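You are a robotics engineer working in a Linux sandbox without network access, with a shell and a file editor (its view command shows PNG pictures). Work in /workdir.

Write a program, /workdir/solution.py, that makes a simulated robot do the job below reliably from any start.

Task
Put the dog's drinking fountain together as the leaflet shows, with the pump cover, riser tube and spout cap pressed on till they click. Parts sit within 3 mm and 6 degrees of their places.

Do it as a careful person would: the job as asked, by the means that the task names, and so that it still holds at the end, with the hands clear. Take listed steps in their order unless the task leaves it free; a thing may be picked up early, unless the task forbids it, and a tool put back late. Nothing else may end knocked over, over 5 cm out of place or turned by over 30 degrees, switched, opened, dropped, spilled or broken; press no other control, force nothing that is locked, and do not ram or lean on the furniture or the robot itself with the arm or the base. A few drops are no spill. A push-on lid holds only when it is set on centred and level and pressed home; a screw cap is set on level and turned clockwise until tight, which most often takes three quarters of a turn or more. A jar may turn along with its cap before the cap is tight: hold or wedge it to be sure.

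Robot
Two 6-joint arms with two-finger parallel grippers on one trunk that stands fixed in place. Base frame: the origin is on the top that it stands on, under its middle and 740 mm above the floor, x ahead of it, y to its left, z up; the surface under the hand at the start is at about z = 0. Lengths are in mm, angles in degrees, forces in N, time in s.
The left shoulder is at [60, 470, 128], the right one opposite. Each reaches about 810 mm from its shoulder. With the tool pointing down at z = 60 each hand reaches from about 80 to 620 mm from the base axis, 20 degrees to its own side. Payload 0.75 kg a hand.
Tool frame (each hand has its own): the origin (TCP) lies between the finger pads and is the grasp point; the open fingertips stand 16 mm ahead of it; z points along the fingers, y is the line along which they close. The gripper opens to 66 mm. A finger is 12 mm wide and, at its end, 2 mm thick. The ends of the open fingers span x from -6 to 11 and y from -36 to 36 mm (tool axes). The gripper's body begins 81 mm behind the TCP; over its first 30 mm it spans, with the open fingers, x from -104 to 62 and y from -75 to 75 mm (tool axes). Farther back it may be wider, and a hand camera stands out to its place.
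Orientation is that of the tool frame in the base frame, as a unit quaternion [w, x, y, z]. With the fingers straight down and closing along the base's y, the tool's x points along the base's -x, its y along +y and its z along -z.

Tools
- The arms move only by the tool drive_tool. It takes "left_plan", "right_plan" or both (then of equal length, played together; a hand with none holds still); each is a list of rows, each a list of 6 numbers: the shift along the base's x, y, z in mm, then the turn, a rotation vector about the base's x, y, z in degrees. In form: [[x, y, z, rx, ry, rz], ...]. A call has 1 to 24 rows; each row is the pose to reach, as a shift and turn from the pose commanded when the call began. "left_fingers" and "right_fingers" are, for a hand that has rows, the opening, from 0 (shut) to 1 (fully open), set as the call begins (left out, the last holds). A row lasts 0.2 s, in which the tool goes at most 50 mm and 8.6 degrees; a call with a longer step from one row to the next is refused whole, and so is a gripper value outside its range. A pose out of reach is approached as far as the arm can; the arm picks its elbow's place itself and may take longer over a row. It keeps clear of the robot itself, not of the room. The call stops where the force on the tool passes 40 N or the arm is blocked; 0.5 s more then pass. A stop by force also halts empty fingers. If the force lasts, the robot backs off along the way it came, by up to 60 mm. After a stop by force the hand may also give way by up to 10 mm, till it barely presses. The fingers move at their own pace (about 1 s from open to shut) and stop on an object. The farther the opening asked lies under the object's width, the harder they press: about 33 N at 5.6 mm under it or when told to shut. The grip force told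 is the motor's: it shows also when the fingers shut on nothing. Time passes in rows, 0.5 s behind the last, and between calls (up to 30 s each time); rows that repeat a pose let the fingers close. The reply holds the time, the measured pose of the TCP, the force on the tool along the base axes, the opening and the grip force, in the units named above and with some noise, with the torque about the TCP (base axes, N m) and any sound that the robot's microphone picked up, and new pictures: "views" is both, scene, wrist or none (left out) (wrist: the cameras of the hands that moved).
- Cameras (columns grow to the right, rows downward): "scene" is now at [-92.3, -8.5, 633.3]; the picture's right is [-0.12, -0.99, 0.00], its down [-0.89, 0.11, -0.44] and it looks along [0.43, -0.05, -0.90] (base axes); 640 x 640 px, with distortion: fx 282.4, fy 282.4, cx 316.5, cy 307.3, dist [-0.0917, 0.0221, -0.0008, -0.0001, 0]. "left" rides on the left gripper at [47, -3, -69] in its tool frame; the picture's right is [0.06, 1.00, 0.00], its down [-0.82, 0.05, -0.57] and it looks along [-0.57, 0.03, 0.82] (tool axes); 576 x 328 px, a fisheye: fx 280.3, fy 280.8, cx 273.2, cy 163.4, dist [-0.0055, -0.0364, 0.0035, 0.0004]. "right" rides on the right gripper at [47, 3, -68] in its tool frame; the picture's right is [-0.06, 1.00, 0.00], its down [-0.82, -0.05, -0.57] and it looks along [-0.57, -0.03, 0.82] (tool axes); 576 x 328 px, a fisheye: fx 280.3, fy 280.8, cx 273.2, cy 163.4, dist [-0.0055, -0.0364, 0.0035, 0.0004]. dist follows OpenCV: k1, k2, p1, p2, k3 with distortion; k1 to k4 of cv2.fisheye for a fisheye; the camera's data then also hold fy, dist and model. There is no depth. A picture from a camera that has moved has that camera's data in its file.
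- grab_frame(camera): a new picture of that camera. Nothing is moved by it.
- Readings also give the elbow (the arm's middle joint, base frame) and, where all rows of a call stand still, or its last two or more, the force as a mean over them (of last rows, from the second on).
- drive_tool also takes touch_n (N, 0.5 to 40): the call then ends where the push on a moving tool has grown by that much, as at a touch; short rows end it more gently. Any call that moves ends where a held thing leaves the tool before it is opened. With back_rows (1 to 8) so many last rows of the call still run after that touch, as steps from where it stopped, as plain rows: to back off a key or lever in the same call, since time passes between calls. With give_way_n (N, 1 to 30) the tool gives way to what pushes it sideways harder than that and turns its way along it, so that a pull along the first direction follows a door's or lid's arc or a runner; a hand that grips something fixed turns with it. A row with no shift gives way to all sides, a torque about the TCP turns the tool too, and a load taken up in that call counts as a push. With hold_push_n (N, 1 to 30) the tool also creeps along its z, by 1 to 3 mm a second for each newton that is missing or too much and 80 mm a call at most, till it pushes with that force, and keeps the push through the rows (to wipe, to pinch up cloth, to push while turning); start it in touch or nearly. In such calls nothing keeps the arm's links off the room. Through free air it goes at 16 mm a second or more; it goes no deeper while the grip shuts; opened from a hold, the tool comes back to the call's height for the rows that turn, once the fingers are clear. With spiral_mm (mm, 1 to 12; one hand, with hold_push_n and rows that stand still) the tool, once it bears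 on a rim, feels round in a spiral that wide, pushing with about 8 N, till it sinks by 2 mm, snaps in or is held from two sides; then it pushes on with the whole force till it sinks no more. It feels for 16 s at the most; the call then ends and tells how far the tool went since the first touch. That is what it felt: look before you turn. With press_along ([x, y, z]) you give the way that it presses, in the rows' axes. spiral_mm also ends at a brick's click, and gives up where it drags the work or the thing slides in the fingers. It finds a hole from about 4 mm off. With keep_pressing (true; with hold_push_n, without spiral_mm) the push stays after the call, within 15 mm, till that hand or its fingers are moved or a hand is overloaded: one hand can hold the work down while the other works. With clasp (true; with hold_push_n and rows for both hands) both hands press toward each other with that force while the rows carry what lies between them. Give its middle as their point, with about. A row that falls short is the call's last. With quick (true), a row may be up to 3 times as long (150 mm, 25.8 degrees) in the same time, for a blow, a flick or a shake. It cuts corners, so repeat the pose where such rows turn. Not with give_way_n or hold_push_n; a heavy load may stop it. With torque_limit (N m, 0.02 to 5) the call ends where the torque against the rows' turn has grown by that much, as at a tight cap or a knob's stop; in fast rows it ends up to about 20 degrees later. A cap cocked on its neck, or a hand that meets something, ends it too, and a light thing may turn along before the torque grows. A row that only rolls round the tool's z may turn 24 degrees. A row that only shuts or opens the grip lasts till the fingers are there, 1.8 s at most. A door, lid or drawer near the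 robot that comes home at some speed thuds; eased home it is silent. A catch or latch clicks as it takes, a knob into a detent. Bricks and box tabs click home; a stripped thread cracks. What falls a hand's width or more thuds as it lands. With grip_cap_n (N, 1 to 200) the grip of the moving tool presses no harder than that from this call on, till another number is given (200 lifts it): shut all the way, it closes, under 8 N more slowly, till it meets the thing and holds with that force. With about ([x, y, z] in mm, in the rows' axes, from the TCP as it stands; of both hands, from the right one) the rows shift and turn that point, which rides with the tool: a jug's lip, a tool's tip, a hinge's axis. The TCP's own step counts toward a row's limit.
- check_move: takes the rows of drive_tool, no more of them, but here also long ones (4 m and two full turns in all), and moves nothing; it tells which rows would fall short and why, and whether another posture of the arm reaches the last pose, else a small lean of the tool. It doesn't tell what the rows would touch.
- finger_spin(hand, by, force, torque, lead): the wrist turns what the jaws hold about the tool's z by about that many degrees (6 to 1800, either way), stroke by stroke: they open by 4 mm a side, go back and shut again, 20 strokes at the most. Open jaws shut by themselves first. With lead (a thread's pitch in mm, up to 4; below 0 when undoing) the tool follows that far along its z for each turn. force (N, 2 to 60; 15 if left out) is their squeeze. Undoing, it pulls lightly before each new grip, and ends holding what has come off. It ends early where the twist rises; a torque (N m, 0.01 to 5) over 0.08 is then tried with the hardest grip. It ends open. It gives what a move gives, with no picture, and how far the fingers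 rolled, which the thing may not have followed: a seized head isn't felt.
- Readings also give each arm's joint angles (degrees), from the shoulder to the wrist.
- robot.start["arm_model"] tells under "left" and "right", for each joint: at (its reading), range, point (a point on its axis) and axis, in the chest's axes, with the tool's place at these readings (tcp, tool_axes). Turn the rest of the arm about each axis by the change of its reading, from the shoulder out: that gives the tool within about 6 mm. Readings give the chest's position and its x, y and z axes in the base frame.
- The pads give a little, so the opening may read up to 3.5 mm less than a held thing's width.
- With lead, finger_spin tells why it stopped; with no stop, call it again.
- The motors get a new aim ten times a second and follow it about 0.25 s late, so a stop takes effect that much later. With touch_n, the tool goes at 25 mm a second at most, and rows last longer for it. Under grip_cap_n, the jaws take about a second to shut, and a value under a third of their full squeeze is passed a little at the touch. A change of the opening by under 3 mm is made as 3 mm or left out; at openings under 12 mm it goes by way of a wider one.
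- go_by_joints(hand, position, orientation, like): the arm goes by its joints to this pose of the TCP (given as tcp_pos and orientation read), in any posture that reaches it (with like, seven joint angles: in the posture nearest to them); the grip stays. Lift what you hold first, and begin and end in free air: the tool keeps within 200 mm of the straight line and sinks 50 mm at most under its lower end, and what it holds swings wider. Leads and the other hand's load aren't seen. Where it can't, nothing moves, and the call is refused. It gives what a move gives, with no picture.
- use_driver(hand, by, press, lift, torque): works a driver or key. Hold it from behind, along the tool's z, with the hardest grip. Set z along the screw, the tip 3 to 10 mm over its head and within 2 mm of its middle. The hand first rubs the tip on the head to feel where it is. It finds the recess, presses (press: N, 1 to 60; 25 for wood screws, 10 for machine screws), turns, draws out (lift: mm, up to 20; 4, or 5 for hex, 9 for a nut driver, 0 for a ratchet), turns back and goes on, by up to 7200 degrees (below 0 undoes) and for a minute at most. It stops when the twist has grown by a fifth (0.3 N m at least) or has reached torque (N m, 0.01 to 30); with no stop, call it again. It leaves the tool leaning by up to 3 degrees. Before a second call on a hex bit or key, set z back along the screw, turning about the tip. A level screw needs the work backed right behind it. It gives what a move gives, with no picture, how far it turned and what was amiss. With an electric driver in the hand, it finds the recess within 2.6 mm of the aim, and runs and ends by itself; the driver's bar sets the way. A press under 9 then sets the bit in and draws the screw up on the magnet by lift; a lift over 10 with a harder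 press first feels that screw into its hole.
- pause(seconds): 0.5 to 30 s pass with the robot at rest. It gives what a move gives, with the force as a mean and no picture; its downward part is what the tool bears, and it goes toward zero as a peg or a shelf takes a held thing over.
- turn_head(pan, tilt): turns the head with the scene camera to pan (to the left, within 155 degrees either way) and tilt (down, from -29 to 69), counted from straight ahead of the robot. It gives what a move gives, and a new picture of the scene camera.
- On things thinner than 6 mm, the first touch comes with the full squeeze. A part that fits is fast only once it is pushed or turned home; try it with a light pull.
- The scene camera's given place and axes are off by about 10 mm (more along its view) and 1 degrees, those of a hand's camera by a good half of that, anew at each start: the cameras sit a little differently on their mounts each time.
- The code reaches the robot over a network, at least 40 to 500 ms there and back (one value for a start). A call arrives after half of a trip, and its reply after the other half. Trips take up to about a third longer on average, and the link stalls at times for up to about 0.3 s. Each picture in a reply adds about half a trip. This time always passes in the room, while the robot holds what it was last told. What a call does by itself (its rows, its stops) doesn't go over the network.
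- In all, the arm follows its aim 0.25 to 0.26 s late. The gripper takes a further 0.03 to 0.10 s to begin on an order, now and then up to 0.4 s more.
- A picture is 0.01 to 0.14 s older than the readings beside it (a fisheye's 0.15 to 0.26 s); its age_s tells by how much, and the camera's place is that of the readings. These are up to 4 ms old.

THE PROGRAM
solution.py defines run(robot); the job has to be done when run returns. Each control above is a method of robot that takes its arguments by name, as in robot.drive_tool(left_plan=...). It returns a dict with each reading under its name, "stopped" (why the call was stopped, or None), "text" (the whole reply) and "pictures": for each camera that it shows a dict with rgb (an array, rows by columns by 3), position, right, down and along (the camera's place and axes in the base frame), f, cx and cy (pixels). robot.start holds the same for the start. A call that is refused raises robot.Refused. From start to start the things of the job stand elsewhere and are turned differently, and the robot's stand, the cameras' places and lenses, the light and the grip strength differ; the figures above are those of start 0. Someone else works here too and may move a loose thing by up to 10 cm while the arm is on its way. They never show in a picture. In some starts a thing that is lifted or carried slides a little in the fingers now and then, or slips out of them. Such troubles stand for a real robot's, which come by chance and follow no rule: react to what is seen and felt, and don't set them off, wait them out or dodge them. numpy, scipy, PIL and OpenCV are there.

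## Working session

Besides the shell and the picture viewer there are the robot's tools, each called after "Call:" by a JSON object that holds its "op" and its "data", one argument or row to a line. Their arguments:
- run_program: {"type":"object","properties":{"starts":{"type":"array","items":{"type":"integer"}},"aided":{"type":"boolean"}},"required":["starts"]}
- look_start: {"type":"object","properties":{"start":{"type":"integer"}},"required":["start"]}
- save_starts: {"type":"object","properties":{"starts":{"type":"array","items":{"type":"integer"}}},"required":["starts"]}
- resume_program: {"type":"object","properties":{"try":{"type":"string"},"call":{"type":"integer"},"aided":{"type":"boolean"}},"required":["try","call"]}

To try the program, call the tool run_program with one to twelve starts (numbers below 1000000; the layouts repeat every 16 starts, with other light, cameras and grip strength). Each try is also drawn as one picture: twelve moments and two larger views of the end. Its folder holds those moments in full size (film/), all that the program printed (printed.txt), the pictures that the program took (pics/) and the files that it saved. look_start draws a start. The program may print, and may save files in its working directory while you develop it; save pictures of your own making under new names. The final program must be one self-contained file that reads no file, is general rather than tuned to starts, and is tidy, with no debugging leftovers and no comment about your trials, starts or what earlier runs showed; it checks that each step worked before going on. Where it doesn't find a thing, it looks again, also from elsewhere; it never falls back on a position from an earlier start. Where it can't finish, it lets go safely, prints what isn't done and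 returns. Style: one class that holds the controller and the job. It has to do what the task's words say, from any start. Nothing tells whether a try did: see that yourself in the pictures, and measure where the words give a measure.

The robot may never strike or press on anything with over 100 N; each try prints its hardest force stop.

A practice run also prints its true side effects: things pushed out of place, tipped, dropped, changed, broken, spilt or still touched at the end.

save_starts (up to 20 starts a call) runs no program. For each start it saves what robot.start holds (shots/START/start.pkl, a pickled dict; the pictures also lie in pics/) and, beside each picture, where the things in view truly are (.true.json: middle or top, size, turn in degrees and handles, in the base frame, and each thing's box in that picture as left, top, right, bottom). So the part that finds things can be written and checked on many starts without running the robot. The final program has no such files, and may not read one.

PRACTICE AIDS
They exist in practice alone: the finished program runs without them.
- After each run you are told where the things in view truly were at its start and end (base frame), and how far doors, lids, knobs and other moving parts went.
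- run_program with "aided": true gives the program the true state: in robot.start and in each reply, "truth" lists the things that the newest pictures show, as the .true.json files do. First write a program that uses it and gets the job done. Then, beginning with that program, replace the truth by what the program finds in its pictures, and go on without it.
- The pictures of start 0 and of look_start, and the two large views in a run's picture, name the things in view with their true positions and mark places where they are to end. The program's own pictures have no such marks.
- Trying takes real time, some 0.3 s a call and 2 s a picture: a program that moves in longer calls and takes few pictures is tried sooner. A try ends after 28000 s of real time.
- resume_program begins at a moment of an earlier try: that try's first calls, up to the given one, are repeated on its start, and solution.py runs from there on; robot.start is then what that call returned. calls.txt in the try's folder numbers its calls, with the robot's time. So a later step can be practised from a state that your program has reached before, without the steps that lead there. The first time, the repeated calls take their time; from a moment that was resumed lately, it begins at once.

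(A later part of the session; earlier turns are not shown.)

View /workdir/pics/m0.png

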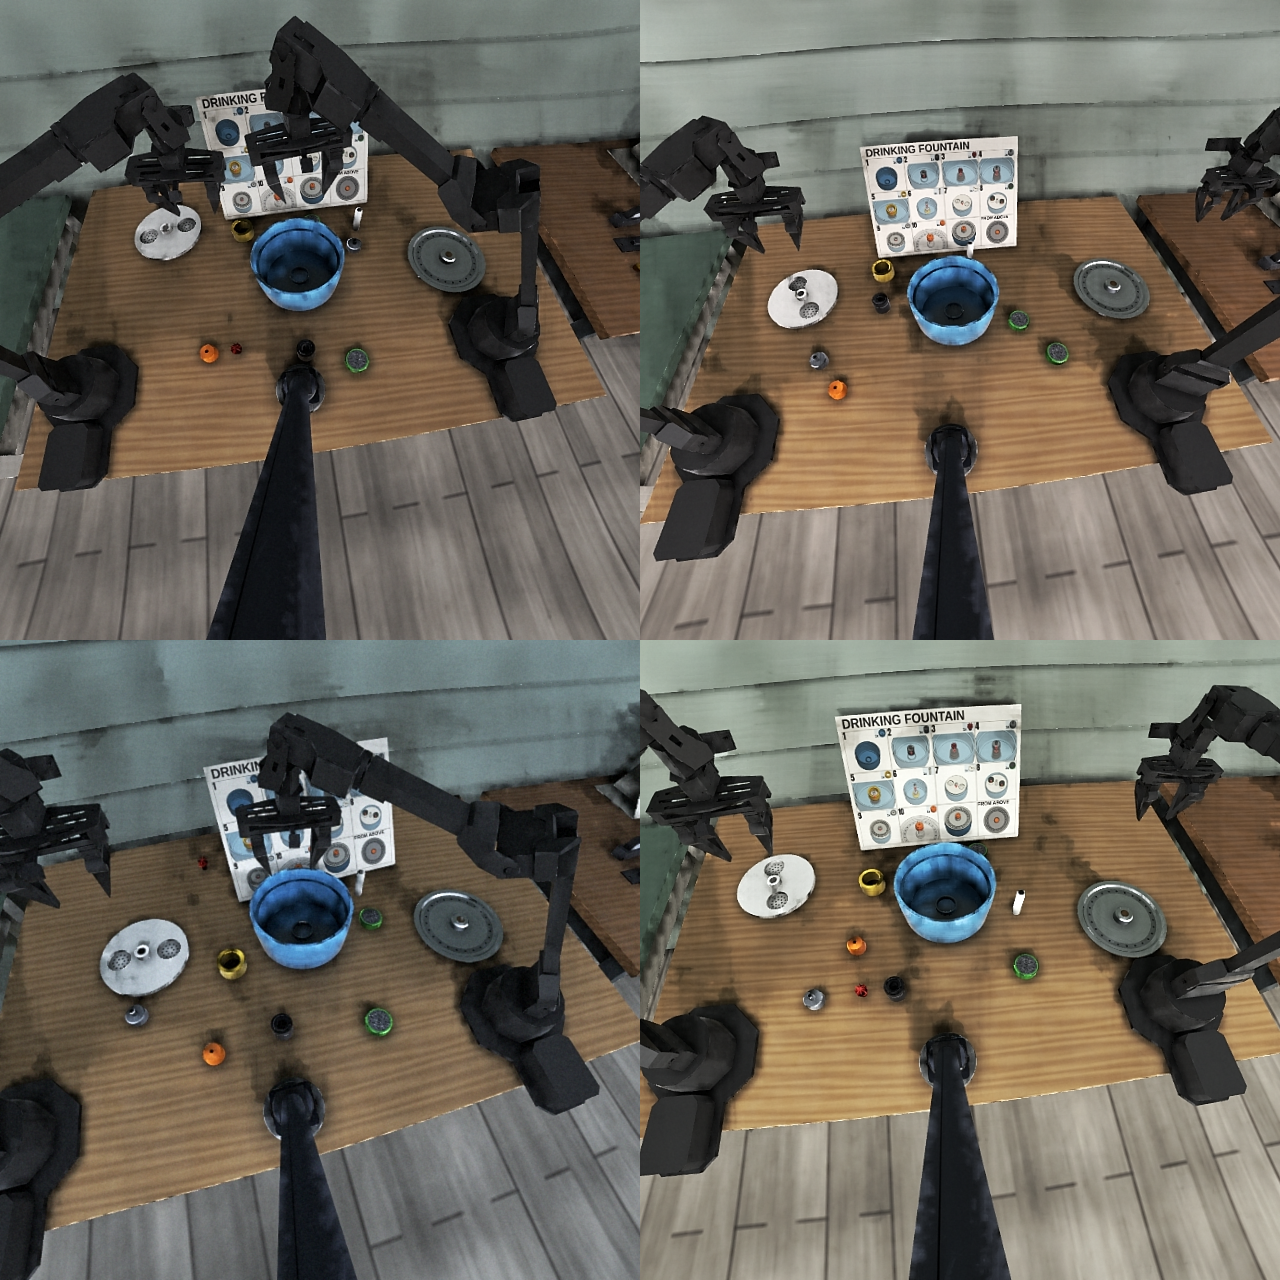

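View /workdir/pics/m2.png

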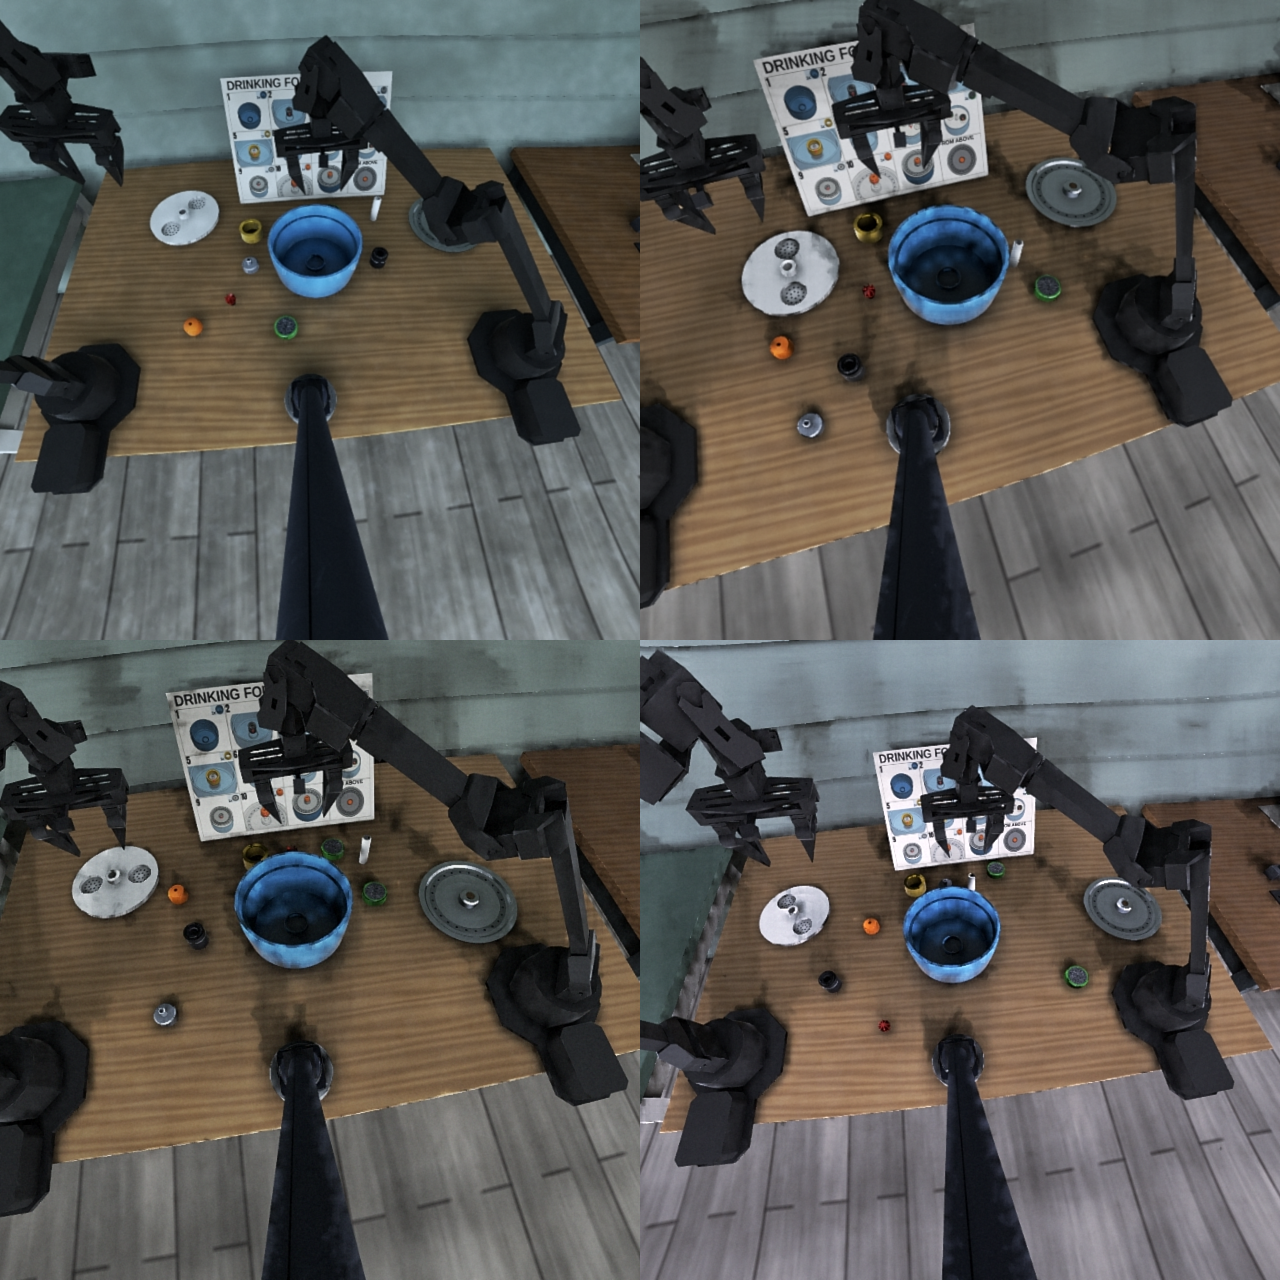

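```bash
mkdir -p /workdir/dev; cd /workdir; cat > dev/base.py <<'E'
import numpy as np, pickle, os, time
from scipy.spatial.transform import Rotation as Rot
def q2R(q): return Rot.from_quat([q[1],q[2],q[3],q[0]]).as_matrix()
def R2q(R):
    q=Rot.from_matrix(R).as_quat(); return [float(q[3]),float(q[0]),float(q[1]),float(q[2])]
DOWN=np.diag([-1.,1,-1])
def rz(a): return Rot.from_euler('z',a,degrees=True).as_matrix()
def ry(a): return Rot.from_euler('y',a,degrees=True).as_matrix()
def rx(a): return Rot.from_euler('x',a,degrees=True).as_matrix()
class B:
    def __init__(s,robot):
        s.r=robot; s.last=dict(robot.start); s.log=[]
        s.cmd={h:(np.array(s.last[h+'_tcp_pos'],float),q2R(s.last[h+'_orientation'])) for h in('left','right')}
    def pos(s,h): return np.array(s.last[h+'_tcp_pos'],float)
    def R(s,h): return q2R(s.last[h+'_orientation'])
    def note(s,rep,tag=''):
        s.last.update(rep); s.log.append((tag,rep)); return rep
    def go(s,h,p,R=None,step=45,astep=8,hold=0,tag='',**kw):
        p0,R0=s.cmd[h]; R=R0 if R is None else R; p=np.array(p,float)
        rv=Rot.from_matrix(R@R0.T).as_rotvec(degrees=True); d=p-p0
        n=max(1,int(np.ceil(max(np.linalg.norm(d)/step,np.linalg.norm(rv)/astep))))
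        k=0
        while k<n:
            m=min(n-k,24-hold)
            rows=[list(map(float,np.r_[d,rv]*(i+1)/n)) for i in range(m)]
            k+=m
            if k==n: rows+=[rows[-1]]*hold
            a=dict(kw); 
            if k<n: a.pop('views',None)
            if 'fingers' in a: a[h+'_fingers']=a.pop('fingers')
            rep=s.note(s.r.drive_tool(**{h+'_plan':rows},**a),tag)
            if rep['stopped']: 
                print('STOPPED',rep['stopped']); s.cmd[h]=(s.pos(h),s.R(h)); return rep
        s.cmd[h]=(p,R)
        e=Rot.from_matrix(s.R(h)@R.T).as_rotvec(degrees=True)
        print(tag,h,'cmd',p.round(1),'err',(s.pos(h)-p).round(1),e.round(1),'F',rep[h+'_force'],'J',rep[h+'_joint angles'],'open',rep[h+'_opening'],rep[h+'_grip_force'],'t',rep['time_s'])
        return rep
    def save(s):
        pickle.dump(s.log,open('log.pkl','wb'))
E
cat > dev/e1.py <<'E'
def run(robot):
    b=B(robot)
    print(os.getcwd(), os.listdir('.'), os.path.exists('/workdir/dev/base.py'))
    print(list(robot.start.keys()))
    T={}
    for t in robot.start['truth']: T.setdefault(t['name'],[]).append(t)
    print(T)
    b.go('left',[300,350,300],DOWN,hold=1)
    L=np.array(T['leaflet'][0]['centre'])
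    for z in (270,190):
      for y in (150,50,-50,-150):
        rep=b.go('right',[L[0]-135+(z-270)*0.1,L[1]+y,z],ry(-25)@DOWN,hold=2,views='wrist',tag='leaf')
    print(rep['text']); print(list(rep.keys()))
    b.go('right',[300,-300,300],DOWN,hold=1)
    rep=b.note(robot.turn_head(pan=0,tilt=55)); print(rep['text'])
    b.save()
E
cat dev/base.py dev/e1.py > solution.py
```

```text
(no output)
```

Call:
{"op": "run_program", "data": {
  "starts": [0],
  "aided": true
}}

```text
start 0: the program ran to its end; ended at 18 s after 11 calls; force stops 0; side effects: none; picture: runs/002_start0/film.png
truly, at the start (base frame, mm): fountain basin middle [284.0, -31.0, 52.0], turned -93.0 degrees; fountain pump middle [84.0, -21.0, 22.0], turned -89.0 degrees; pump impeller middle [110.0, 133.0, 16.0], turned 151.0 degrees; foam sleeve middle [449.0, 109.0, 15.0], turned 18.0 degrees; filter tray middle [491.0, 326.0, 12.0], turned 102.0 degrees; carbon filter middle [48.0, -130.0, 9.0], turned 98.0 degrees; carbon filter middle [450.0, -84.0, 9.0], turned -35.0 degrees; steel lid middle [286.0, -429.0, 10.0], turned 83.0 degrees; pump cover middle [358.0, -187.0, 16.0], turned -98.0 degrees; riser tube middle [421.0, -206.0, 37.0], turned -68.0 degrees; spout cap middle [111.0, 199.0, 13.0], turned 158.0 degrees; leaflet middle [606.0, -49.0, 133.0], turned -89.0 degrees
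truly, at the end (base frame, mm): fountain basin middle [284.0, -31.0, 52.0], turned -93.0 degrees; fountain pump middle [84.0, -21.0, 22.0], turned -89.0 degrees; pump impeller middle [110.0, 133.0, 16.0], turned 151.0 degrees; foam sleeve middle [449.0, 109.0, 15.0], turned 18.0 degrees; filter tray middle [491.0, 326.0, 12.0], turned 102.0 degrees; carbon filter middle [48.0, -130.0, 9.0], turned 98.0 degrees; carbon filter middle [450.0, -84.0, 9.0], turned -35.0 degrees; steel lid middle [286.0, -429.0, 10.0], turned 83.0 degrees; pump cover middle [358.0, -187.0, 16.0], turned -98.0 degrees; riser tube middle [421.0, -206.0, 37.0], turned -68.0 degrees; spout cap middle [111.0, 199.0, 13.0], turned 158.0 degrees
 -99. 190.] err [-171.9 -140.2   15. ] [-0.6 23.6 -0.4] F [6.8, 8.2, 3.2] J [45.8, -6.4, 0.0, 101.7, -1.4, 84.2, 46.1] open 66.0 0.0 t 13.4
leaf right cmd [ 463. -199.  190.] err [-170.3 -141.3   17. ] [-0.1 23.4 -0.3] F [7.4, 4.2, 1.7] J [29.8, -18.2, 0.0, 113.0, -0.9, 83.9, 30.0] open 66.0 0.0 t 15.1
time_s: 15.1
left_tcp_pos: [300.7, 350.3, 301.3]
left_orientation: [-0.002, -0.001, 1.0, -0.003]
left_force: [4.1, -2.7, 3.3]
left_mean force: [3.83, -2.3, 1.99]
left_moment: [0.05, 0.02, 0.04]
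left_opening: 66.0
left_grip_force: 0.1
left_joint angles: [26.1, -15.6, 0.0, 92.5, 0.4, 103.2, 26.3]
left_elbow: [38.9, 480.0, 433.1]
right_tcp_pos: [292.7, -340.3, 207.0]
right_orientation: [0.014, 0.002, 1.0, -0.001]
right_force: [7.4, 4.2, 1.7]
right_mean force: [6.67, 3.47, 2.54]
right_moment: [-0.01, -0.21, -0.01]
right_opening: 66.0
right_grip_force: 0.0
right_joint angles: [29.8, -18.2, 0.0, 113.0, -0.9, 83.9, 30.0]
right_elbow: [28.2, -489.0, 432.1]
right joints allow a turn about the tool's z of: [140.0, -200.0]
chest position: [-0.0, 0.1, 128.0]
chest axes: [[1.0, 0.0, 0.0], [0.0, 1.0, 0.0], [0.0, 0.0, 1.0]]
head pan, tilt: [-7.2, 64.2]
['stopped', 'text', 'time_s', 'left_tcp_pos', 'left_orientation', 'left_force', 'left_mean force', 'left_moment', 'left_opening', 'left_grip_force', 'left_joint angles', 'left_elbow', 'right_tcp_pos', 'right_orientation', 'right_force', 'right_mean force', 'right_moment', 'right_opening', 'right_grip_force', 'right_joint angles', 'right_elbow', "right joints allow a turn about the tool's z of", 'chest position', 'chest axes', 'head pan, tilt', 'truth', 'pictures']
 right cmd [ 300. -300.  300.] err [-151.5 -127.7    1.8] [-0.2 20.4 -0.5] F [0.0, 1.2, -5.2] J [15.0, -35.3, 0.0, 109.5, 6.3, 125.4, 18.2] open 66.0 0.0 t 16.7
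time_s: 17.9
left_tcp_pos: [300.6, 350.4, 301.3]
left_orientation: [-0.002, -0.001, 1.0, -0.003]
left_force: [3.9, -1.8, 1.1]
left_moment: [0.03, -0.02, 0.03]
left_opening: 66.0
left_grip_force: 0.0
left_joint angles: [26.1, -15.6, 0.0, 92.5, 0.4, 103.2, 26.3]
left_elbow: [38.9, 480.0, 433.1]
right_tcp_pos: [148.5, -427.8, 302.1]
right_orientation: [-0.176, 0.004, 0.984, -0.001]
right_force: [0.9, 0.8, -4.8]
right_moment: [0.0, -0.26, -0.09]
right_opening: 66.0
right_grip_force: 0.1
right_joint angles: [15.0, -35.3, 0.0, 109.5, 6.3, 125.5, 18.2]
right_elbow: [-61.0, -502.0, 406.9]
chest position: [-0.0, 0.1, 128.0]
chest axes: [[1.0, 0.0, 0.0], [0.0, 1.0, 0.0], [0.0, 0.0, 1.0]]
head pan, tilt: [-0.1, 55.0]
```

```bash
cd /workdir; ls -R runs | head -70; cat runs/002_start0/printed.txt | cut -c1-400 | head -30; cat runs/002_start0/calls.txt | cut -c1-400
```

```text
runs:
002_start0

runs/002_start0:
calls.txt
film
film.png
log.pkl
pics
printed.txt
solution.py

runs/002_start0/film:
00_0s.png
01_0s.png
02_6s.png
03_6s.png
04_6s.png
05_12s.png
06_12s.png
07_18s.png
08_18s.png
09_18s.png
10_18s.png
11_18s.png

runs/002_start0/pics:
000_left.json
000_left.png
000_right.json
000_right.png
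000_scene.json
000_scene.png
002_right.json
002_right.png
003_right.json
003_right.png
004_right.json
004_right.png
006_right.json
006_right.png
007_right.json
007_right.png
008_right.json
008_right.png
010_right.json
010_right.png
011_right.json
011_right.png
013_scene.json
013_scene.png
/workdir/runs/002_start0 ['.link', 'solution.py', 'printed.txt', 'pics'] True
['stopped', 'text', 'time_s', 'left_tcp_pos', 'left_orientation', 'left_force', 'left_moment', 'left_opening', 'left_grip_force', 'left_joint angles', 'left_elbow', 'right_tcp_pos', 'right_orientation', 'right_force', 'right_moment', 'right_opening', 'right_grip_force', 'right_joint angles', 'right_elbow', 'chest position', 'chest axes', 'head pan, tilt', 'truth', 'pictures', 'arm_model']
{'fountain basin': [{'name': 'fountain basin', 'centre': [284.0, -31.0, 52.0], 'size': [212.0, 212.0, 104.0], 'yaw': -93.0, 'tilt': 0, 'foot_top_z': [0.0, 104.0]}], 'fountain pump': [{'name': 'fountain pump', 'centre': [84.0, -21.0, 22.0], 'size': [40.0, 40.0, 44.0], 'yaw': -89.0, 'tilt': 0, 'foot_top_z': [0.0, 44.0]}], 'pump impeller': [{'name': 'pump impeller', 'centre': [110.0, 133.0, 16.0], 's
 left cmd [300. 350. 300.] err [ 2.3 -0.3  1.6] [-0.3  0.1  0.1] F [7.8, -4.3, 3.6] J [26.2, -15.3, 0.0, 92.2, 0.3, 103.2, 26.3] open 66.0 0.0 t 1.8
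leaf right cmd [471. 101. 270.] err [-174.2 -140.6   15.3] [-0.3 23.3 -0.1] F [-4.1, -6.4, -1.9] J [61.8, 40.5, 0.0, 15.6, -1.9, 123.3, 60.7] open 66.0 0.1 t 2.7
leaf right cmd [471.   1. 270.] err [-169.4 -136.9    9.7] [-1.1 23.7 -0.5] F [8.4, 12.7, 6.8] J [55.0, 12.1, 0.0, 64.3, -1.7, 103.8, 54.8] open 66.0 0.0 t 4.5
leaf right cmd [471. -99. 270.] err [-168.8 -140.1   14.2] [-0.6 23.7 -0.4] F [7.9, 8.4, 6.6] J [44.5, -4.2, 0.0, 84.2, -1.4, 99.6, 44.4] open 66.0 0.1 t 6.2
leaf right cmd [ 471. -199.  270.] err [-170.8 -139.    17. ] [-0.2 23.5 -0.3] F [6.8, 3.7, 5.0] J [29.4, -16.0, 0.0, 95.6, -0.9, 99.1, 29.4] open 66.0 0.1 t 7.8
leaf right cmd [463. 101. 190.] err [-172.7 -143.    14.7] [-0.4 23.3  0.2] F [-6.8, -13.3, -5.8] J [62.4, 26.3, 0.0, 57.3, -1.6, 96.0, 62.0] open 66.0 0.0 t 10.2
leaf right cmd [463.   1. 190.] err [-169.5 -139.4   10.5] [-1.  23.7 -0.5] F [7.4, 11.0, 3.5] J [55.6, 9.1, 0.0, 83.7, -1.6, 87.3, 55.9] open 66.0 0.0 t 11.8
leaf right cmd [463. -99. 190.] err [-171.9 -140.2   15. ] [-0.6 23.6 -0.4] F [6.8, 8.2, 3.2] J [45.8, -6.4, 0.0, 101.7, -1.4, 84.2, 46.1] open 66.0 0.0 t 13.4
leaf right cmd [ 463. -199.  190.] err [-170.3 -141.3   17. ] [-0.1 23.4 -0.3] F [7.4, 4.2, 1.7] J [29.8, -18.2, 0.0, 113.0, -0.9, 83.9, 30.0] open 66.0 0.0 t 15.1
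time_s: 15.1
left_tcp_pos: [300.7, 350.3, 301.3]
left_orientation: [-0.002, -0.001, 1.0, -0.003]
left_force: [4.1, -2.7, 3.3]
left_mean force: [3.83, -2.3, 1.99]
left_moment: [0.05, 0.02, 0.04]
left_opening: 66.0
left_grip_force: 0.1
left_joint angles: [26.1, -15.6, 0.0, 92.5, 0.4, 103.2, 26.3]
left_elbow: [38.9, 480.0, 433.1]
right_tcp_pos: [292.7, -340.3, 207.0]
right_orientation: [0.014, 0.002, 1.0, -0.001]
right_force: [7.4, 4.2, 1.7]
right_mean force: [6.67, 3.47, 2.54]
right_moment: [-0.01, -0.21, -0.01]
right_opening: 66.0
right_grip_force: 0.0
right_joint angles: [29.8, -18.2, 0.0, 113.0, -0.9, 83.9, 30.0]
1 1.8 s drive_tool
2 2.7 s drive_tool
3 4.5 s drive_tool
4 6.2 s drive_tool
5 7.8 s drive_tool
6 10.2 s drive_tool
7 11.8 s drive_tool
8 13.4 s drive_tool
9 15.1 s drive_tool
10 16.7 s drive_tool
11 17.9 s turn_head
```

```bash
cd /workdir; python3 -c "
import pickle
L=pickle.load(open('runs/002_start0/log.pkl','rb'))
print(L[1][1]['text']); print(L[1][1].keys()); print(L[1][1]['truth'][:2]); print({k:v for k,v in L[1][1]['pictures']['right'].items() if k!='rgb'})
"
```

```text
time_s: 2.7
left_tcp_pos: [301.6, 349.9, 302.0]
left_orientation: [-0.001, -0.001, 1.0, -0.003]
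left_force: [7.0, -3.1, 4.6]
left_moment: [0.09, 0.0, 0.04]
left_opening: 66.0
left_grip_force: 0.1
left_joint angles: [26.2, -15.4, 0.0, 92.2, 0.4, 103.2, 26.3]
left_elbow: [39.9, 480.0, 432.9]
right_tcp_pos: [296.8, -39.6, 285.3]
right_orientation: [0.015, 0.0, 1.0, -0.003]
right_force: [-4.1, -6.4, -1.9]
right_moment: [0.26, -0.05, 0.05]
right_opening: 66.0
right_grip_force: 0.1
right_joint angles: [61.8, 40.5, 0.0, 15.6, -1.9, 123.3, 60.7]
right_elbow: [173.1, -258.2, 316.9]
right hand out of reach, approached as far as the arm can: row 1 (row 1: joint 5 at its end (1 is at the shoulder); short by 20.0 mm and 2.0 degrees)
right joints allow a turn about the tool's z of: [110.0, -230.0]
chest position: [-0.0, 0.1, 128.0]
chest axes: [[1.0, 0.0, 0.0], [0.0, 1.0, 0.0], [0.0, 0.0, 1.0]]
head pan, tilt: [-7.2, 64.2]
dict_keys(['stopped', 'text', 'time_s', 'left_tcp_pos', 'left_orientation', 'left_force', 'left_moment', 'left_opening', 'left_grip_force', 'left_joint angles', 'left_elbow', 'right_tcp_pos', 'right_orientation', 'right_force', 'right_moment', 'right_opening', 'right_grip_force', 'right_joint angles', 'right_elbow', 'right hand out of reach, approached as far as the arm can', "right joints allow a turn about the tool's z of", 'chest position', 'chest axes', 'head pan, tilt', 'truth', 'pictures'])
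[{'name': 'fountain basin', 'centre': [284.0, -31.0, 52.0], 'size': [212.0, 212.0, 104.0], 'yaw': -93.0, 'tilt': 0, 'foot_top_z': [0.0, 104.0]}, {'name': 'fountain pump', 'centre': [84.0, -21.0, 22.0], 'size': [40.0, 40.0, 44.0], 'yaw': -89.0, 'tilt': 0, 'foot_top_z': [0.0, 44.0]}]
{'position': array([247. , -36. , 352.3]), 'right': array([ 0.0592,  0.9982, -0.0024]), 'down': array([ 0.7986, -0.046 ,  0.6   ]), 'along': array([ 0.599 , -0.0374, -0.8   ]), 'f': 280.3, 'cx': 273.2, 'cy': 163.4, 'fy': 280.8, 'dist': array([-0.0055, -0.0364,  0.0035,  0.0004]), 'model': 'fisheye', 'age_s': 0.156}
```

View /workdir/runs/002_start0/film.png

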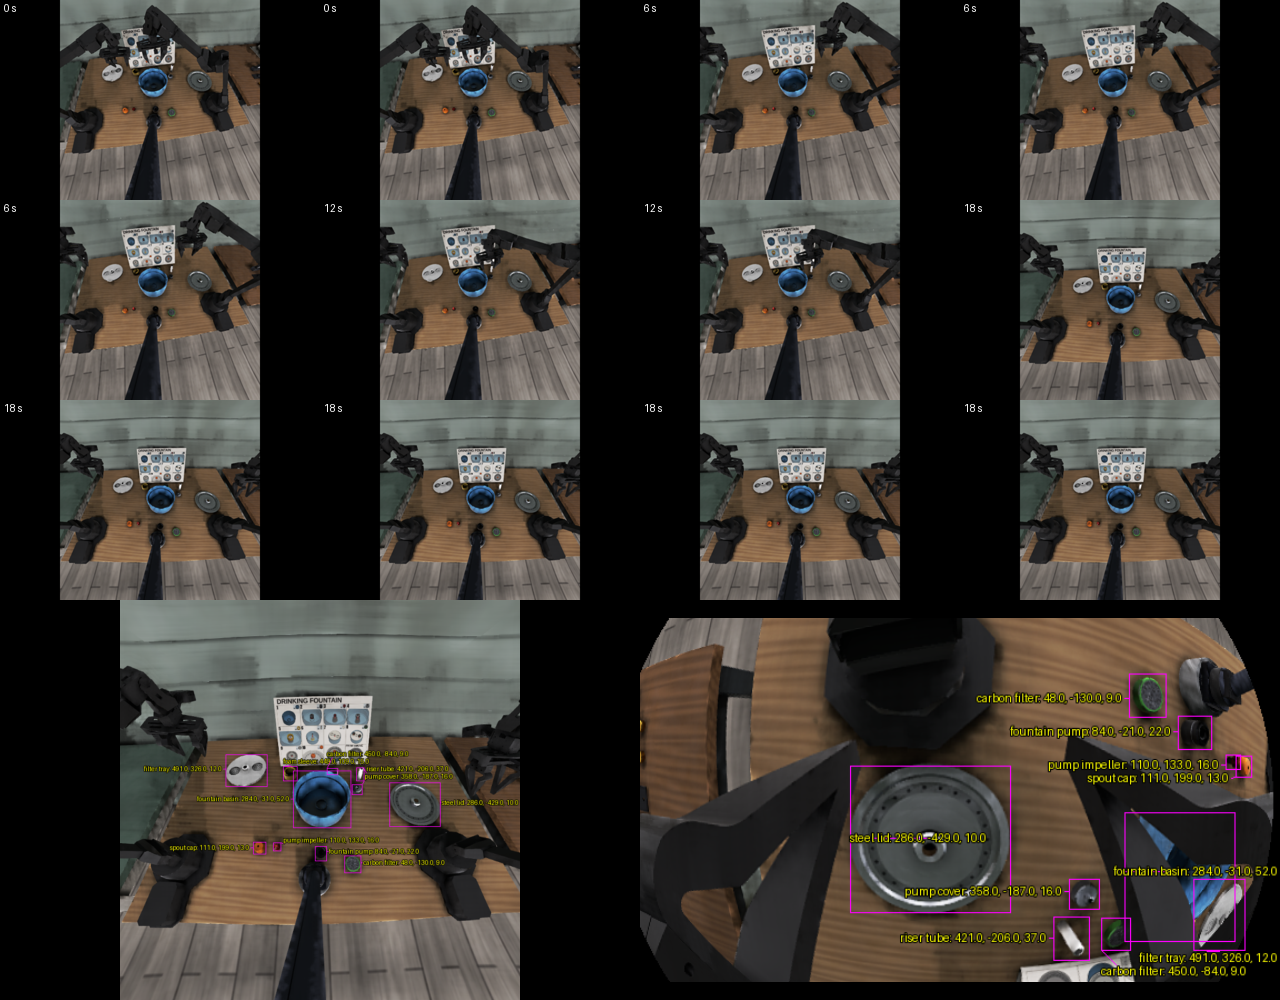

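```bash
cd /workdir; cat > dev/kin.py <<'E'
def ik(h,p,R):
    """angles (waist az, shoulder, elbow, roll, pitch, spin), margin"""
    sh=np.array([60.,470. if h=='left' else -470.,128.])
    w=np.asarray(p,float)-200*R[:,2]-sh
    az=np.arctan2(w[1],w[0]); r=np.hypot(w[0],w[1]); d=np.linalg.norm(w)
    a,b=305.9,300.
    c=(d*d-a*a-b*b)/(2*a*b)
    if abs(c)>1: return None
    el=np.arccos(c)
    up=np.arctan2(w[2],r)+np.arctan2(b*np.sin(el),a+b*np.cos(el))
    F=Rot.from_euler('ZY',[az,el-up]).as_matrix()
    T=F.T@np.c_[R[:,2],R[:,1],-R[:,0]]
    j4,j5,j6=Rot.from_matrix(T).as_euler('XYX',degrees=True)
    return np.array([np.degrees(az),90-np.degrees(up)-11.3,np.degrees(el)+11.3,j4,j5,j6])
E
python3 - <<'E'
exec(open('/workdir/dev/base.py').read()); exec(open('/workdir/dev/kin.py').read())
L=pickle.load(open('/workdir/runs/002_start0/log.pkl','rb'))
for tag,r in L[:1]+L[3:5]+L[-2:]:
    for h in ('left','right'):
        print(h,ik(h,r[h+'_tcp_pos'],q2R(r[h+'_orientation'])).round(1),r[h+'_joint angles'])
E
```

```text
left [-26.1 -15.4  92.2  -0.4 103.1 -26.3] [26.2, -15.3, 0.0, 92.2, 0.3, 103.2, 26.3]
right [ 6.190e+01  3.230e+01  3.100e+01 -1.000e-01  1.176e+02  6.200e+01] [61.8, 32.3, 0.0, 31.0, 0.0, 117.6, 61.9]
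left [-26.2 -15.6  92.3  -0.4 103.2 -26.4] [26.2, -15.5, 0.0, 92.3, 0.4, 103.2, 26.3]
right [44.5 -4.2 84.1 -1.4 99.7 44.4] [44.5, -4.2, 0.0, 84.2, -1.4, 99.6, 44.4]
left [-26.2 -15.6  92.4  -0.4 103.2 -26.4] [26.2, -15.5, 0.0, 92.4, 0.4, 103.2, 26.3]
right [ 29.5 -16.   95.6  -0.9  99.2  29.5] [29.4, -16.0, 0.0, 95.6, -0.9, 99.1, 29.4]
left [-26.1 -15.7  92.5  -0.4 103.2 -26.4] [26.1, -15.6, 0.0, 92.5, 0.4, 103.2, 26.3]
right [ 15.1 -35.4 109.5   6.2 125.5  18.4] [15.0, -35.3, 0.0, 109.5, 6.3, 125.4, 18.2]
left [-26.1 -15.7  92.5  -0.4 103.2 -26.3] [26.1, -15.6, 0.0, 92.5, 0.4, 103.2, 26.3]
right [ 15.  -35.4 109.5   6.3 125.5  18.2] [15.0, -35.3, 0.0, 109.5, 6.3, 125.5, 18.2]
```

```bash
cd /workdir; python3 - <<'E'
s=open('dev/base.py').read()
s=s.replace("""            if rep['stopped']: 
                print('STOPPED',rep['stopped']);""","""            short=[v for k_,v in rep.items() if 'out of reach' in k_]
            if rep['stopped'] or short: 
                print('STOPPED',rep['stopped'],short,rep[h+'_tcp_pos'],rep[h+'_force']);""")
open('dev/base.py','w').write(s)
E
cat > dev/e1.py <<'E'
def run(robot):
    b=B(robot)
    T={}
    for t in robot.start['truth']: T.setdefault(t['name'],[]).append(t)
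    b.go('left',[300,350,300],DOWN,hold=1)
    L=np.array(T['leaflet'][0]['centre'])
    b.go('right',[300,-200,280],DOWN)
    b.go('right',[400,-200,280],ry(-30)@DOWN)
    for z,x in ((240,-60),(165,-95),(100,-125)):
      ys=(-150,-50,50,150) if z!=165 else (150,50,-50,-150)
      for y in ys:
        if z==100: z=150; x=-120
        rep=b.go('right',[L[0]+x,L[1]+y,z],ry(-25 if z!=150 else -10)@DOWN,hold=2,views='wrist',tag='leaf')
    b.go('right',[400,0,250],ry(-25)@DOWN)
    b.go('right',[300,-300,300],DOWN,hold=1)
    b.save()
E
cat dev/base.py dev/kin.py dev/e1.py > solution.py
```

```text
(no output)
```

Call:
{"op": "run_program", "data": {
  "starts": [0],
  "aided": true
}}

```text
start 0: the program ran to its end; ended at 23 s after 17 calls; force stops 0; side effects: none; picture: runs/003_start0/film.png
truly, at the start (base frame, mm): fountain basin middle [284.0, -31.0, 52.0], turned -93.0 degrees; fountain pump middle [84.0, -21.0, 22.0], turned -89.0 degrees; pump impeller middle [110.0, 133.0, 16.0], turned 151.0 degrees; foam sleeve middle [449.0, 109.0, 15.0], turned 18.0 degrees; filter tray middle [491.0, 326.0, 12.0], turned 102.0 degrees; carbon filter middle [48.0, -130.0, 9.0], turned 98.0 degrees; carbon filter middle [450.0, -84.0, 9.0], turned -35.0 degrees; steel lid middle [286.0, -429.0, 10.0], turned 83.0 degrees; pump cover middle [358.0, -187.0, 16.0], turned -98.0 degrees; riser tube middle [421.0, -206.0, 37.0], turned -68.0 degrees; spout cap middle [111.0, 199.0, 13.0], turned 158.0 degrees; leaflet middle [606.0, -49.0, 133.0], turned -89.0 degrees
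truly, at the end (base frame, mm): fountain basin middle [284.0, -31.0, 52.0], turned -93.0 degrees; fountain pump middle [84.0, -21.0, 22.0], turned -89.0 degrees; pump impeller middle [110.0, 133.0, 16.0], turned 151.0 degrees; foam sleeve middle [449.0, 109.0, 15.0], turned 18.0 degrees; filter tray middle [491.0, 326.0, 12.0], turned 102.0 degrees; carbon filter middle [48.0, -130.0, 9.0], turned 98.0 degrees; carbon filter middle [450.0, -84.0, 9.0], turned -35.0 degrees; steel lid middle [286.0, -429.0, 10.0], turned 83.0 degrees; pump cover middle [358.0, -187.0, 16.0], turned -98.0 degrees; riser tube middle [421.0, -206.0, 37.0], turned -68.0 degrees; spout cap middle [111.0, 199.0, 13.0], turned 158.0 degrees
 left cmd [300. 350. 300.] err [ 2.1 -0.4  2. ] [-0.3 -0.1  0.1] F [7.7, -4.2, 3.6] J [26.3, -15.4, 0.0, 92.2, 0.2, 103.0, 26.4] open 66.0 0.0 t 1.8
 right cmd [ 300. -200.  280.] err [ 1.5 -0.8 -0.5] [-0.3  0.6 -0.2] F [6.8, 8.1, 6.7] J [48.0, 1.7, 0.0, 78.1, 0.2, 100.8, 48.1] open 66.0 0.0 t 3.2
 right cmd [ 400. -200.  280.] err [ 0.7  1.8 -1.6] [0.  1.3 0.8] F [7.8, 9.0, 5.6] J [47.8, 1.2, 0.0, 83.6, -21.2, 75.7, 48.7] open 66.0 0.0 t 4.5
leaf right cmd [ 546. -199.  240.] err [-0.7 -5.7 -0.1] [0.1 0.3 0.5] F [-12.6, -9.1, -6.6] J [33.3, 26.0, 0.0, 54.4, -13.2, 78.7, 33.0] open 66.0 0.0 t 6.3
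STOPPED None ['row 3 (row 3: the arm is stretched; short by 22.0 mm and 0.0 degrees)'] [542.8, -120.9, 238.8] [-1.2, -2.0, 1.5]
STOPPED None ['row 1 (row 1: the arm is stretched; short by 37.0 mm and 0.0 degrees)'] [543.1, -121.1, 238.7] [-3.9, -3.9, -1.0]
STOPPED None ['row 1 (row 1: the arm is stretched; short by 45.0 mm and 0.0 degrees)'] [543.2, -121.0, 239.0] [-6.9, -6.8, -1.9]
STOPPED None ['row 1 (row 1: the arm is stretched; short by 35.0 mm and 0.0 degrees)'] [541.9, -117.6, 238.1] [-3.4, -3.8, -0.6]
STOPPED None ['row 1 (row 1: the arm is stretched; short by 12.0 mm and 0.0 degrees)'] [533.3, -98.3, 221.8] [-6.0, -4.9, -0.4]
leaf right cmd [511. -99. 165.] err [  1.5   0.6 -13.1] [-0.4  0.5 -0.3] F [15.6, 14.9, 2.7] J [45.3, 36.3, 0.0, 53.8, -18.3, 73.4, 48.2] open 66.0 0.1 t 12.4
leaf right cmd [ 511. -199.  165.] err [ 2.6  1.1 -6. ] [-0.1  0.3 -0.6] F [12.4, 8.9, 1.6] J [36.5, 21.1, 0.0, 77.7, -16.7, 62.2, 42.4] open 66.0 0.0 t 14.1
leaf right cmd [ 486. -199.  150.] err [-1.   0.3  3.7] [ 0.3 -0.6 -0.6] F [-10.1, -7.2, -3.6] J [34.9, 23.6, 0.0, 72.0, -6.1, 75.7, 36.5] open 66.0 0.1 t 15.5
leaf right cmd [486. -99. 150.] err [-2.   0.2  1.3] [ 0.2 -0.6 -0.2] F [-13.1, -13.4, -5.0] J [43.7, 39.7, 0.0, 45.1, -7.0, 87.4, 43.7] open 66.0 0.1 t 17.1
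STOPPED None ['row 2 (row 2: the arm is stretched; short by 28.0 mm and 0.0 degrees)'] [483.5, -59.6, 151.4] [-4.9, -5.8, -0.4]
STOPPED None ['row 1 (row 1: the arm is stretched; short by 40.0 mm and 0.0 degrees)'] [484.1, -59.7, 150.6] [-4.6, -4.8, 0.0]
STOPPED None ['row 3 (row 3: the arm is stretched; short by 24.0 mm and 2.0 degrees)'] [435.3, -22.2, 190.8] [2.5, 3.1, -4.6]
 right cmd [ 300. -300.  300.] err [ 5.3 -1.8 21.6] [ 1.6 -1.4 -1.7] F [6.9, 4.8, 5.0] J [34.1, -10.6, 0.0, 83.6, 0.6, 105.0, 35.9] open 66.0 0.0 t 22.7
```

```bash
cd /workdir; cat > dev/mont.py <<'E'
import sys,glob
from PIL import Image, ImageDraw
def mont(files,out,cols=3,scale=1,rot=0):
    ims=[Image.open(f).convert('RGB').rotate(rot) for f in files]
    w=max(i.width for i in ims);h=max(i.height for i in ims)
    w=int(w*scale);h=int(h*scale)
    M=Image.new('RGB',(w*cols,h*((len(ims)+cols-1)//cols)))
    for k,(i,f) in enumerate(zip(ims,files)):
        i=i.resize((int(i.width*scale),int(i.height*scale)),Image.LANCZOS)
        ImageDraw.Draw(i).text((3,3),f.split('/')[-1],fill=(255,255,0))
        M.paste(i,(w*(k%cols),h*(k//cols)))
    M.save(out)
if __name__=='__main__':
    mont(sys.argv[5:],sys.argv[1],int(sys.argv[2]),float(sys.argv[3]),int(sys.argv[4]))
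E
ls runs/003_start0/pics/*png; python3 dev/mont.py pics/a.png 3 1 180 runs/003_start0/pics/0*_right.png
```

```text
runs/003_start0/pics/000_left.png
runs/003_start0/pics/000_right.png
runs/003_start0/pics/000_scene.png
runs/003_start0/pics/004_right.png
runs/003_start0/pics/006_right.png
runs/003_start0/pics/007_right.png
runs/003_start0/pics/008_right.png
runs/003_start0/pics/009_right.png
runs/003_start0/pics/010_right.png
runs/003_start0/pics/011_right.png
runs/003_start0/pics/013_right.png
runs/003_start0/pics/014_right.png
runs/003_start0/pics/015_right.png
runs/003_start0/pics/016_right.png
runs/003_start0/pics/018_right.png
```

View /workdir/pics/a.png

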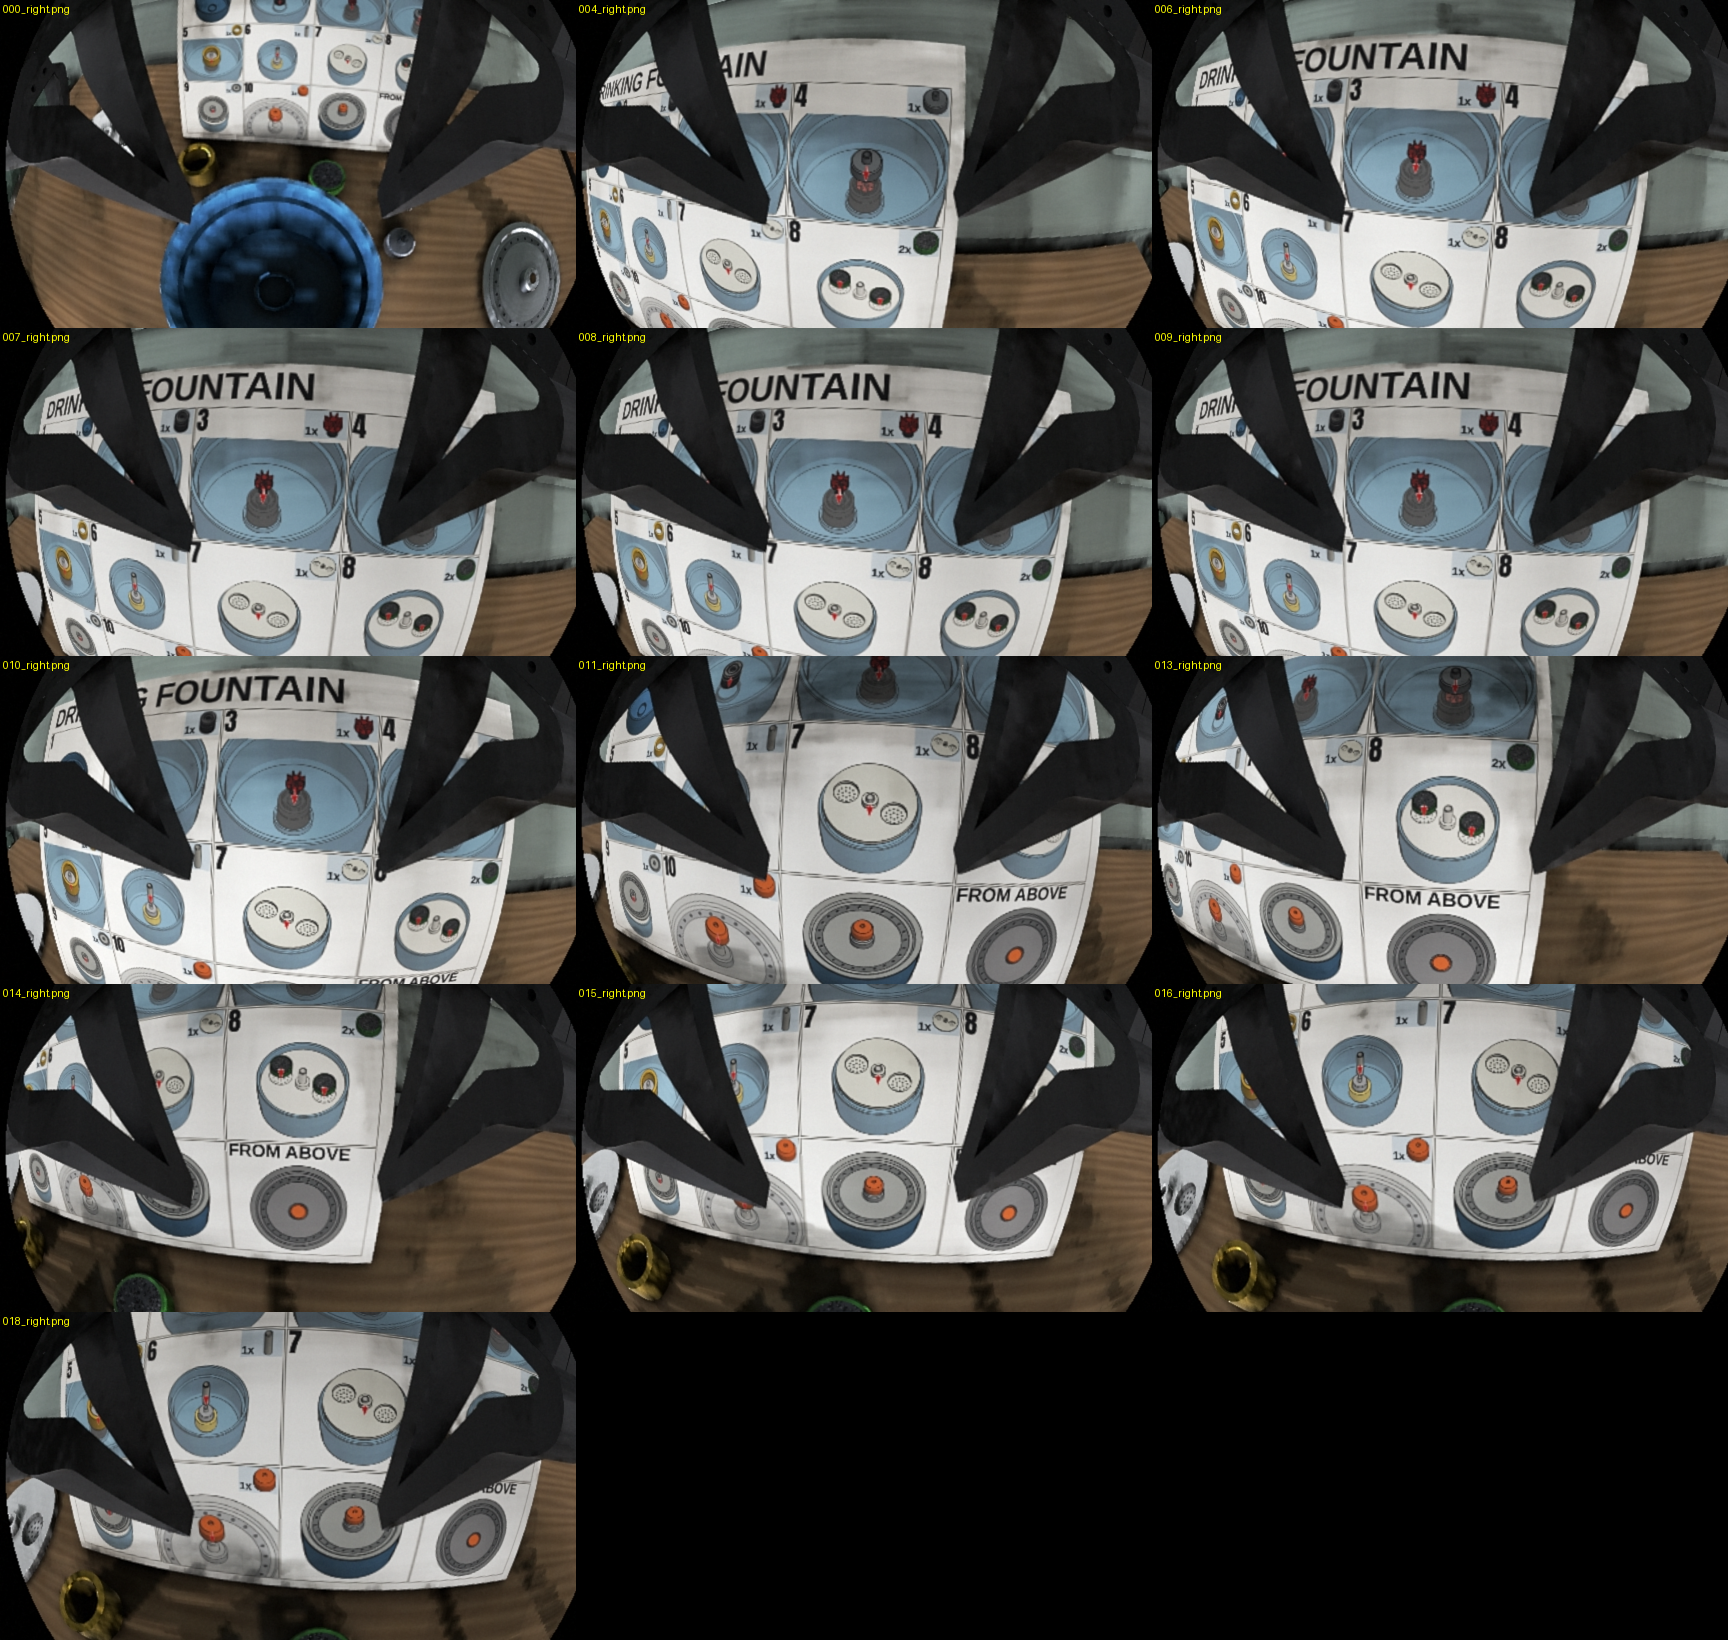

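```bash
cd /workdir; python3 - <<'E'
exec(open('/workdir/dev/base.py').read()); exec(open('/workdir/dev/kin.py').read())
np.set_printoptions(suppress=True,precision=1)
L=pickle.load(open('/workdir/runs/003_start0/log.pkl','rb'))
for tag,r in L:
    if any('reach' in k for k in r): print(r['right_joint angles'])
E
cat >> dev/kin.py <<'E'
def ok(h,p,R,m=3):
    j=ik(h,p,R)
    return j is not None and -100<j[1]<70-m and j[2]>36 and abs(j[3])<170 and j[4]<126-m and abs(j[5])<170
def azim(h,p):
    return np.degrees(np.arctan2(p[1]-(470 if h=='left' else -470),p[0]-60))
def ori(yaw,tilt): return rz(yaw)@ry(-tilt)@DOWN
E
cat > dev/e2.py <<'E'
def run(robot):
    b=B(robot)
    T={}
    for t in robot.start['truth']: T.setdefault(t['name'],[]).append(t)
    b.go('left',[300,350,200],DOWN)
    b.go('right',[300,-350,200],DOWN)
    for h,names in (('left',['filter tray','foam sleeve','pump cover','spout cap','pump impeller']),('right',['steel lid','carbon filter','fountain pump','riser tube','fountain basin'])):
      for n in names:
        t=T[n][-1]; c=np.array(t['centre']); top=t['foot_top_z'][1]
        az=azim(h,c); u=np.array([np.cos(np.radians(az)),np.sin(np.radians(az)),0])
        b.go(h,[c[0],c[1],170],ori(az,0))
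        views=[(0,0,22),(0,0,60),(0,-25,24),(-20,25,20),(0,0,130)]
        if n=='fountain basin': views=[(0,0,60),(0,0,10),(0,0,-30),(0,0,-60),(0,-15,0)]
        for du,tilt,dz in views:
            p=np.array([c[0],c[1],top+dz])+du*u
            R=ori(az,tilt)
            if not ok(h,p,R): print('skip',n,du,tilt,dz); continue
            b.go(h,p,R,hold=2,views='wrist',tag=n,step=30)
        b.go(h,[c[0],c[1],170],ori(az,0))
      b.go(h,[300,350 if h=='left' else -350,200],DOWN)
    b.save()
E
sed -i 's/        print(tag,h,.cmd.,p.round(1)/        print(tag,h,"cmd",p.round(1)/; s/,rep\[.time_s.\])$/,rep["time_s"],file=LOG,flush=True)/' dev/base.py; sed -i 's/^DOWN=/LOG=open("mylog.txt","a")\nDOWN=/' dev/base.py
cat dev/base.py dev/kin.py dev/e2.py > solution.py; grep -n LOG dev/base.py
```

```text
[40.9, 47.4, 0.0, 16.1, -15.4, 96.9, 35.5]
[40.9, 47.4, 0.0, 16.1, -15.4, 96.8, 35.6]
[40.9, 47.5, 0.0, 16.0, -15.4, 96.9, 35.6]
[41.2, 47.5, 0.0, 16.1, -15.5, 96.6, 36.1]
[43.4, 49.6, 0.0, 15.4, -16.0, 96.4, 38.0]
[46.6, 55.6, 0.0, 14.9, -7.6, 102.1, 44.9]
[46.6, 55.9, 0.0, 14.6, -7.6, 102.2, 44.9]
[55.2, 52.8, 0.0, 13.9, -15.8, 103.4, 49.7]
6:LOG=open("mylog.txt","a")
38:        print(tag,h,"cmd",p.round(1),'err',(s.pos(h)-p).round(1),e.round(1),'F',rep[h+'_force'],'J',rep[h+'_joint angles'],'open',rep[h+'_opening'],rep[h+'_grip_force'],'t',rep["time_s"],file=LOG,flush=True)
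```

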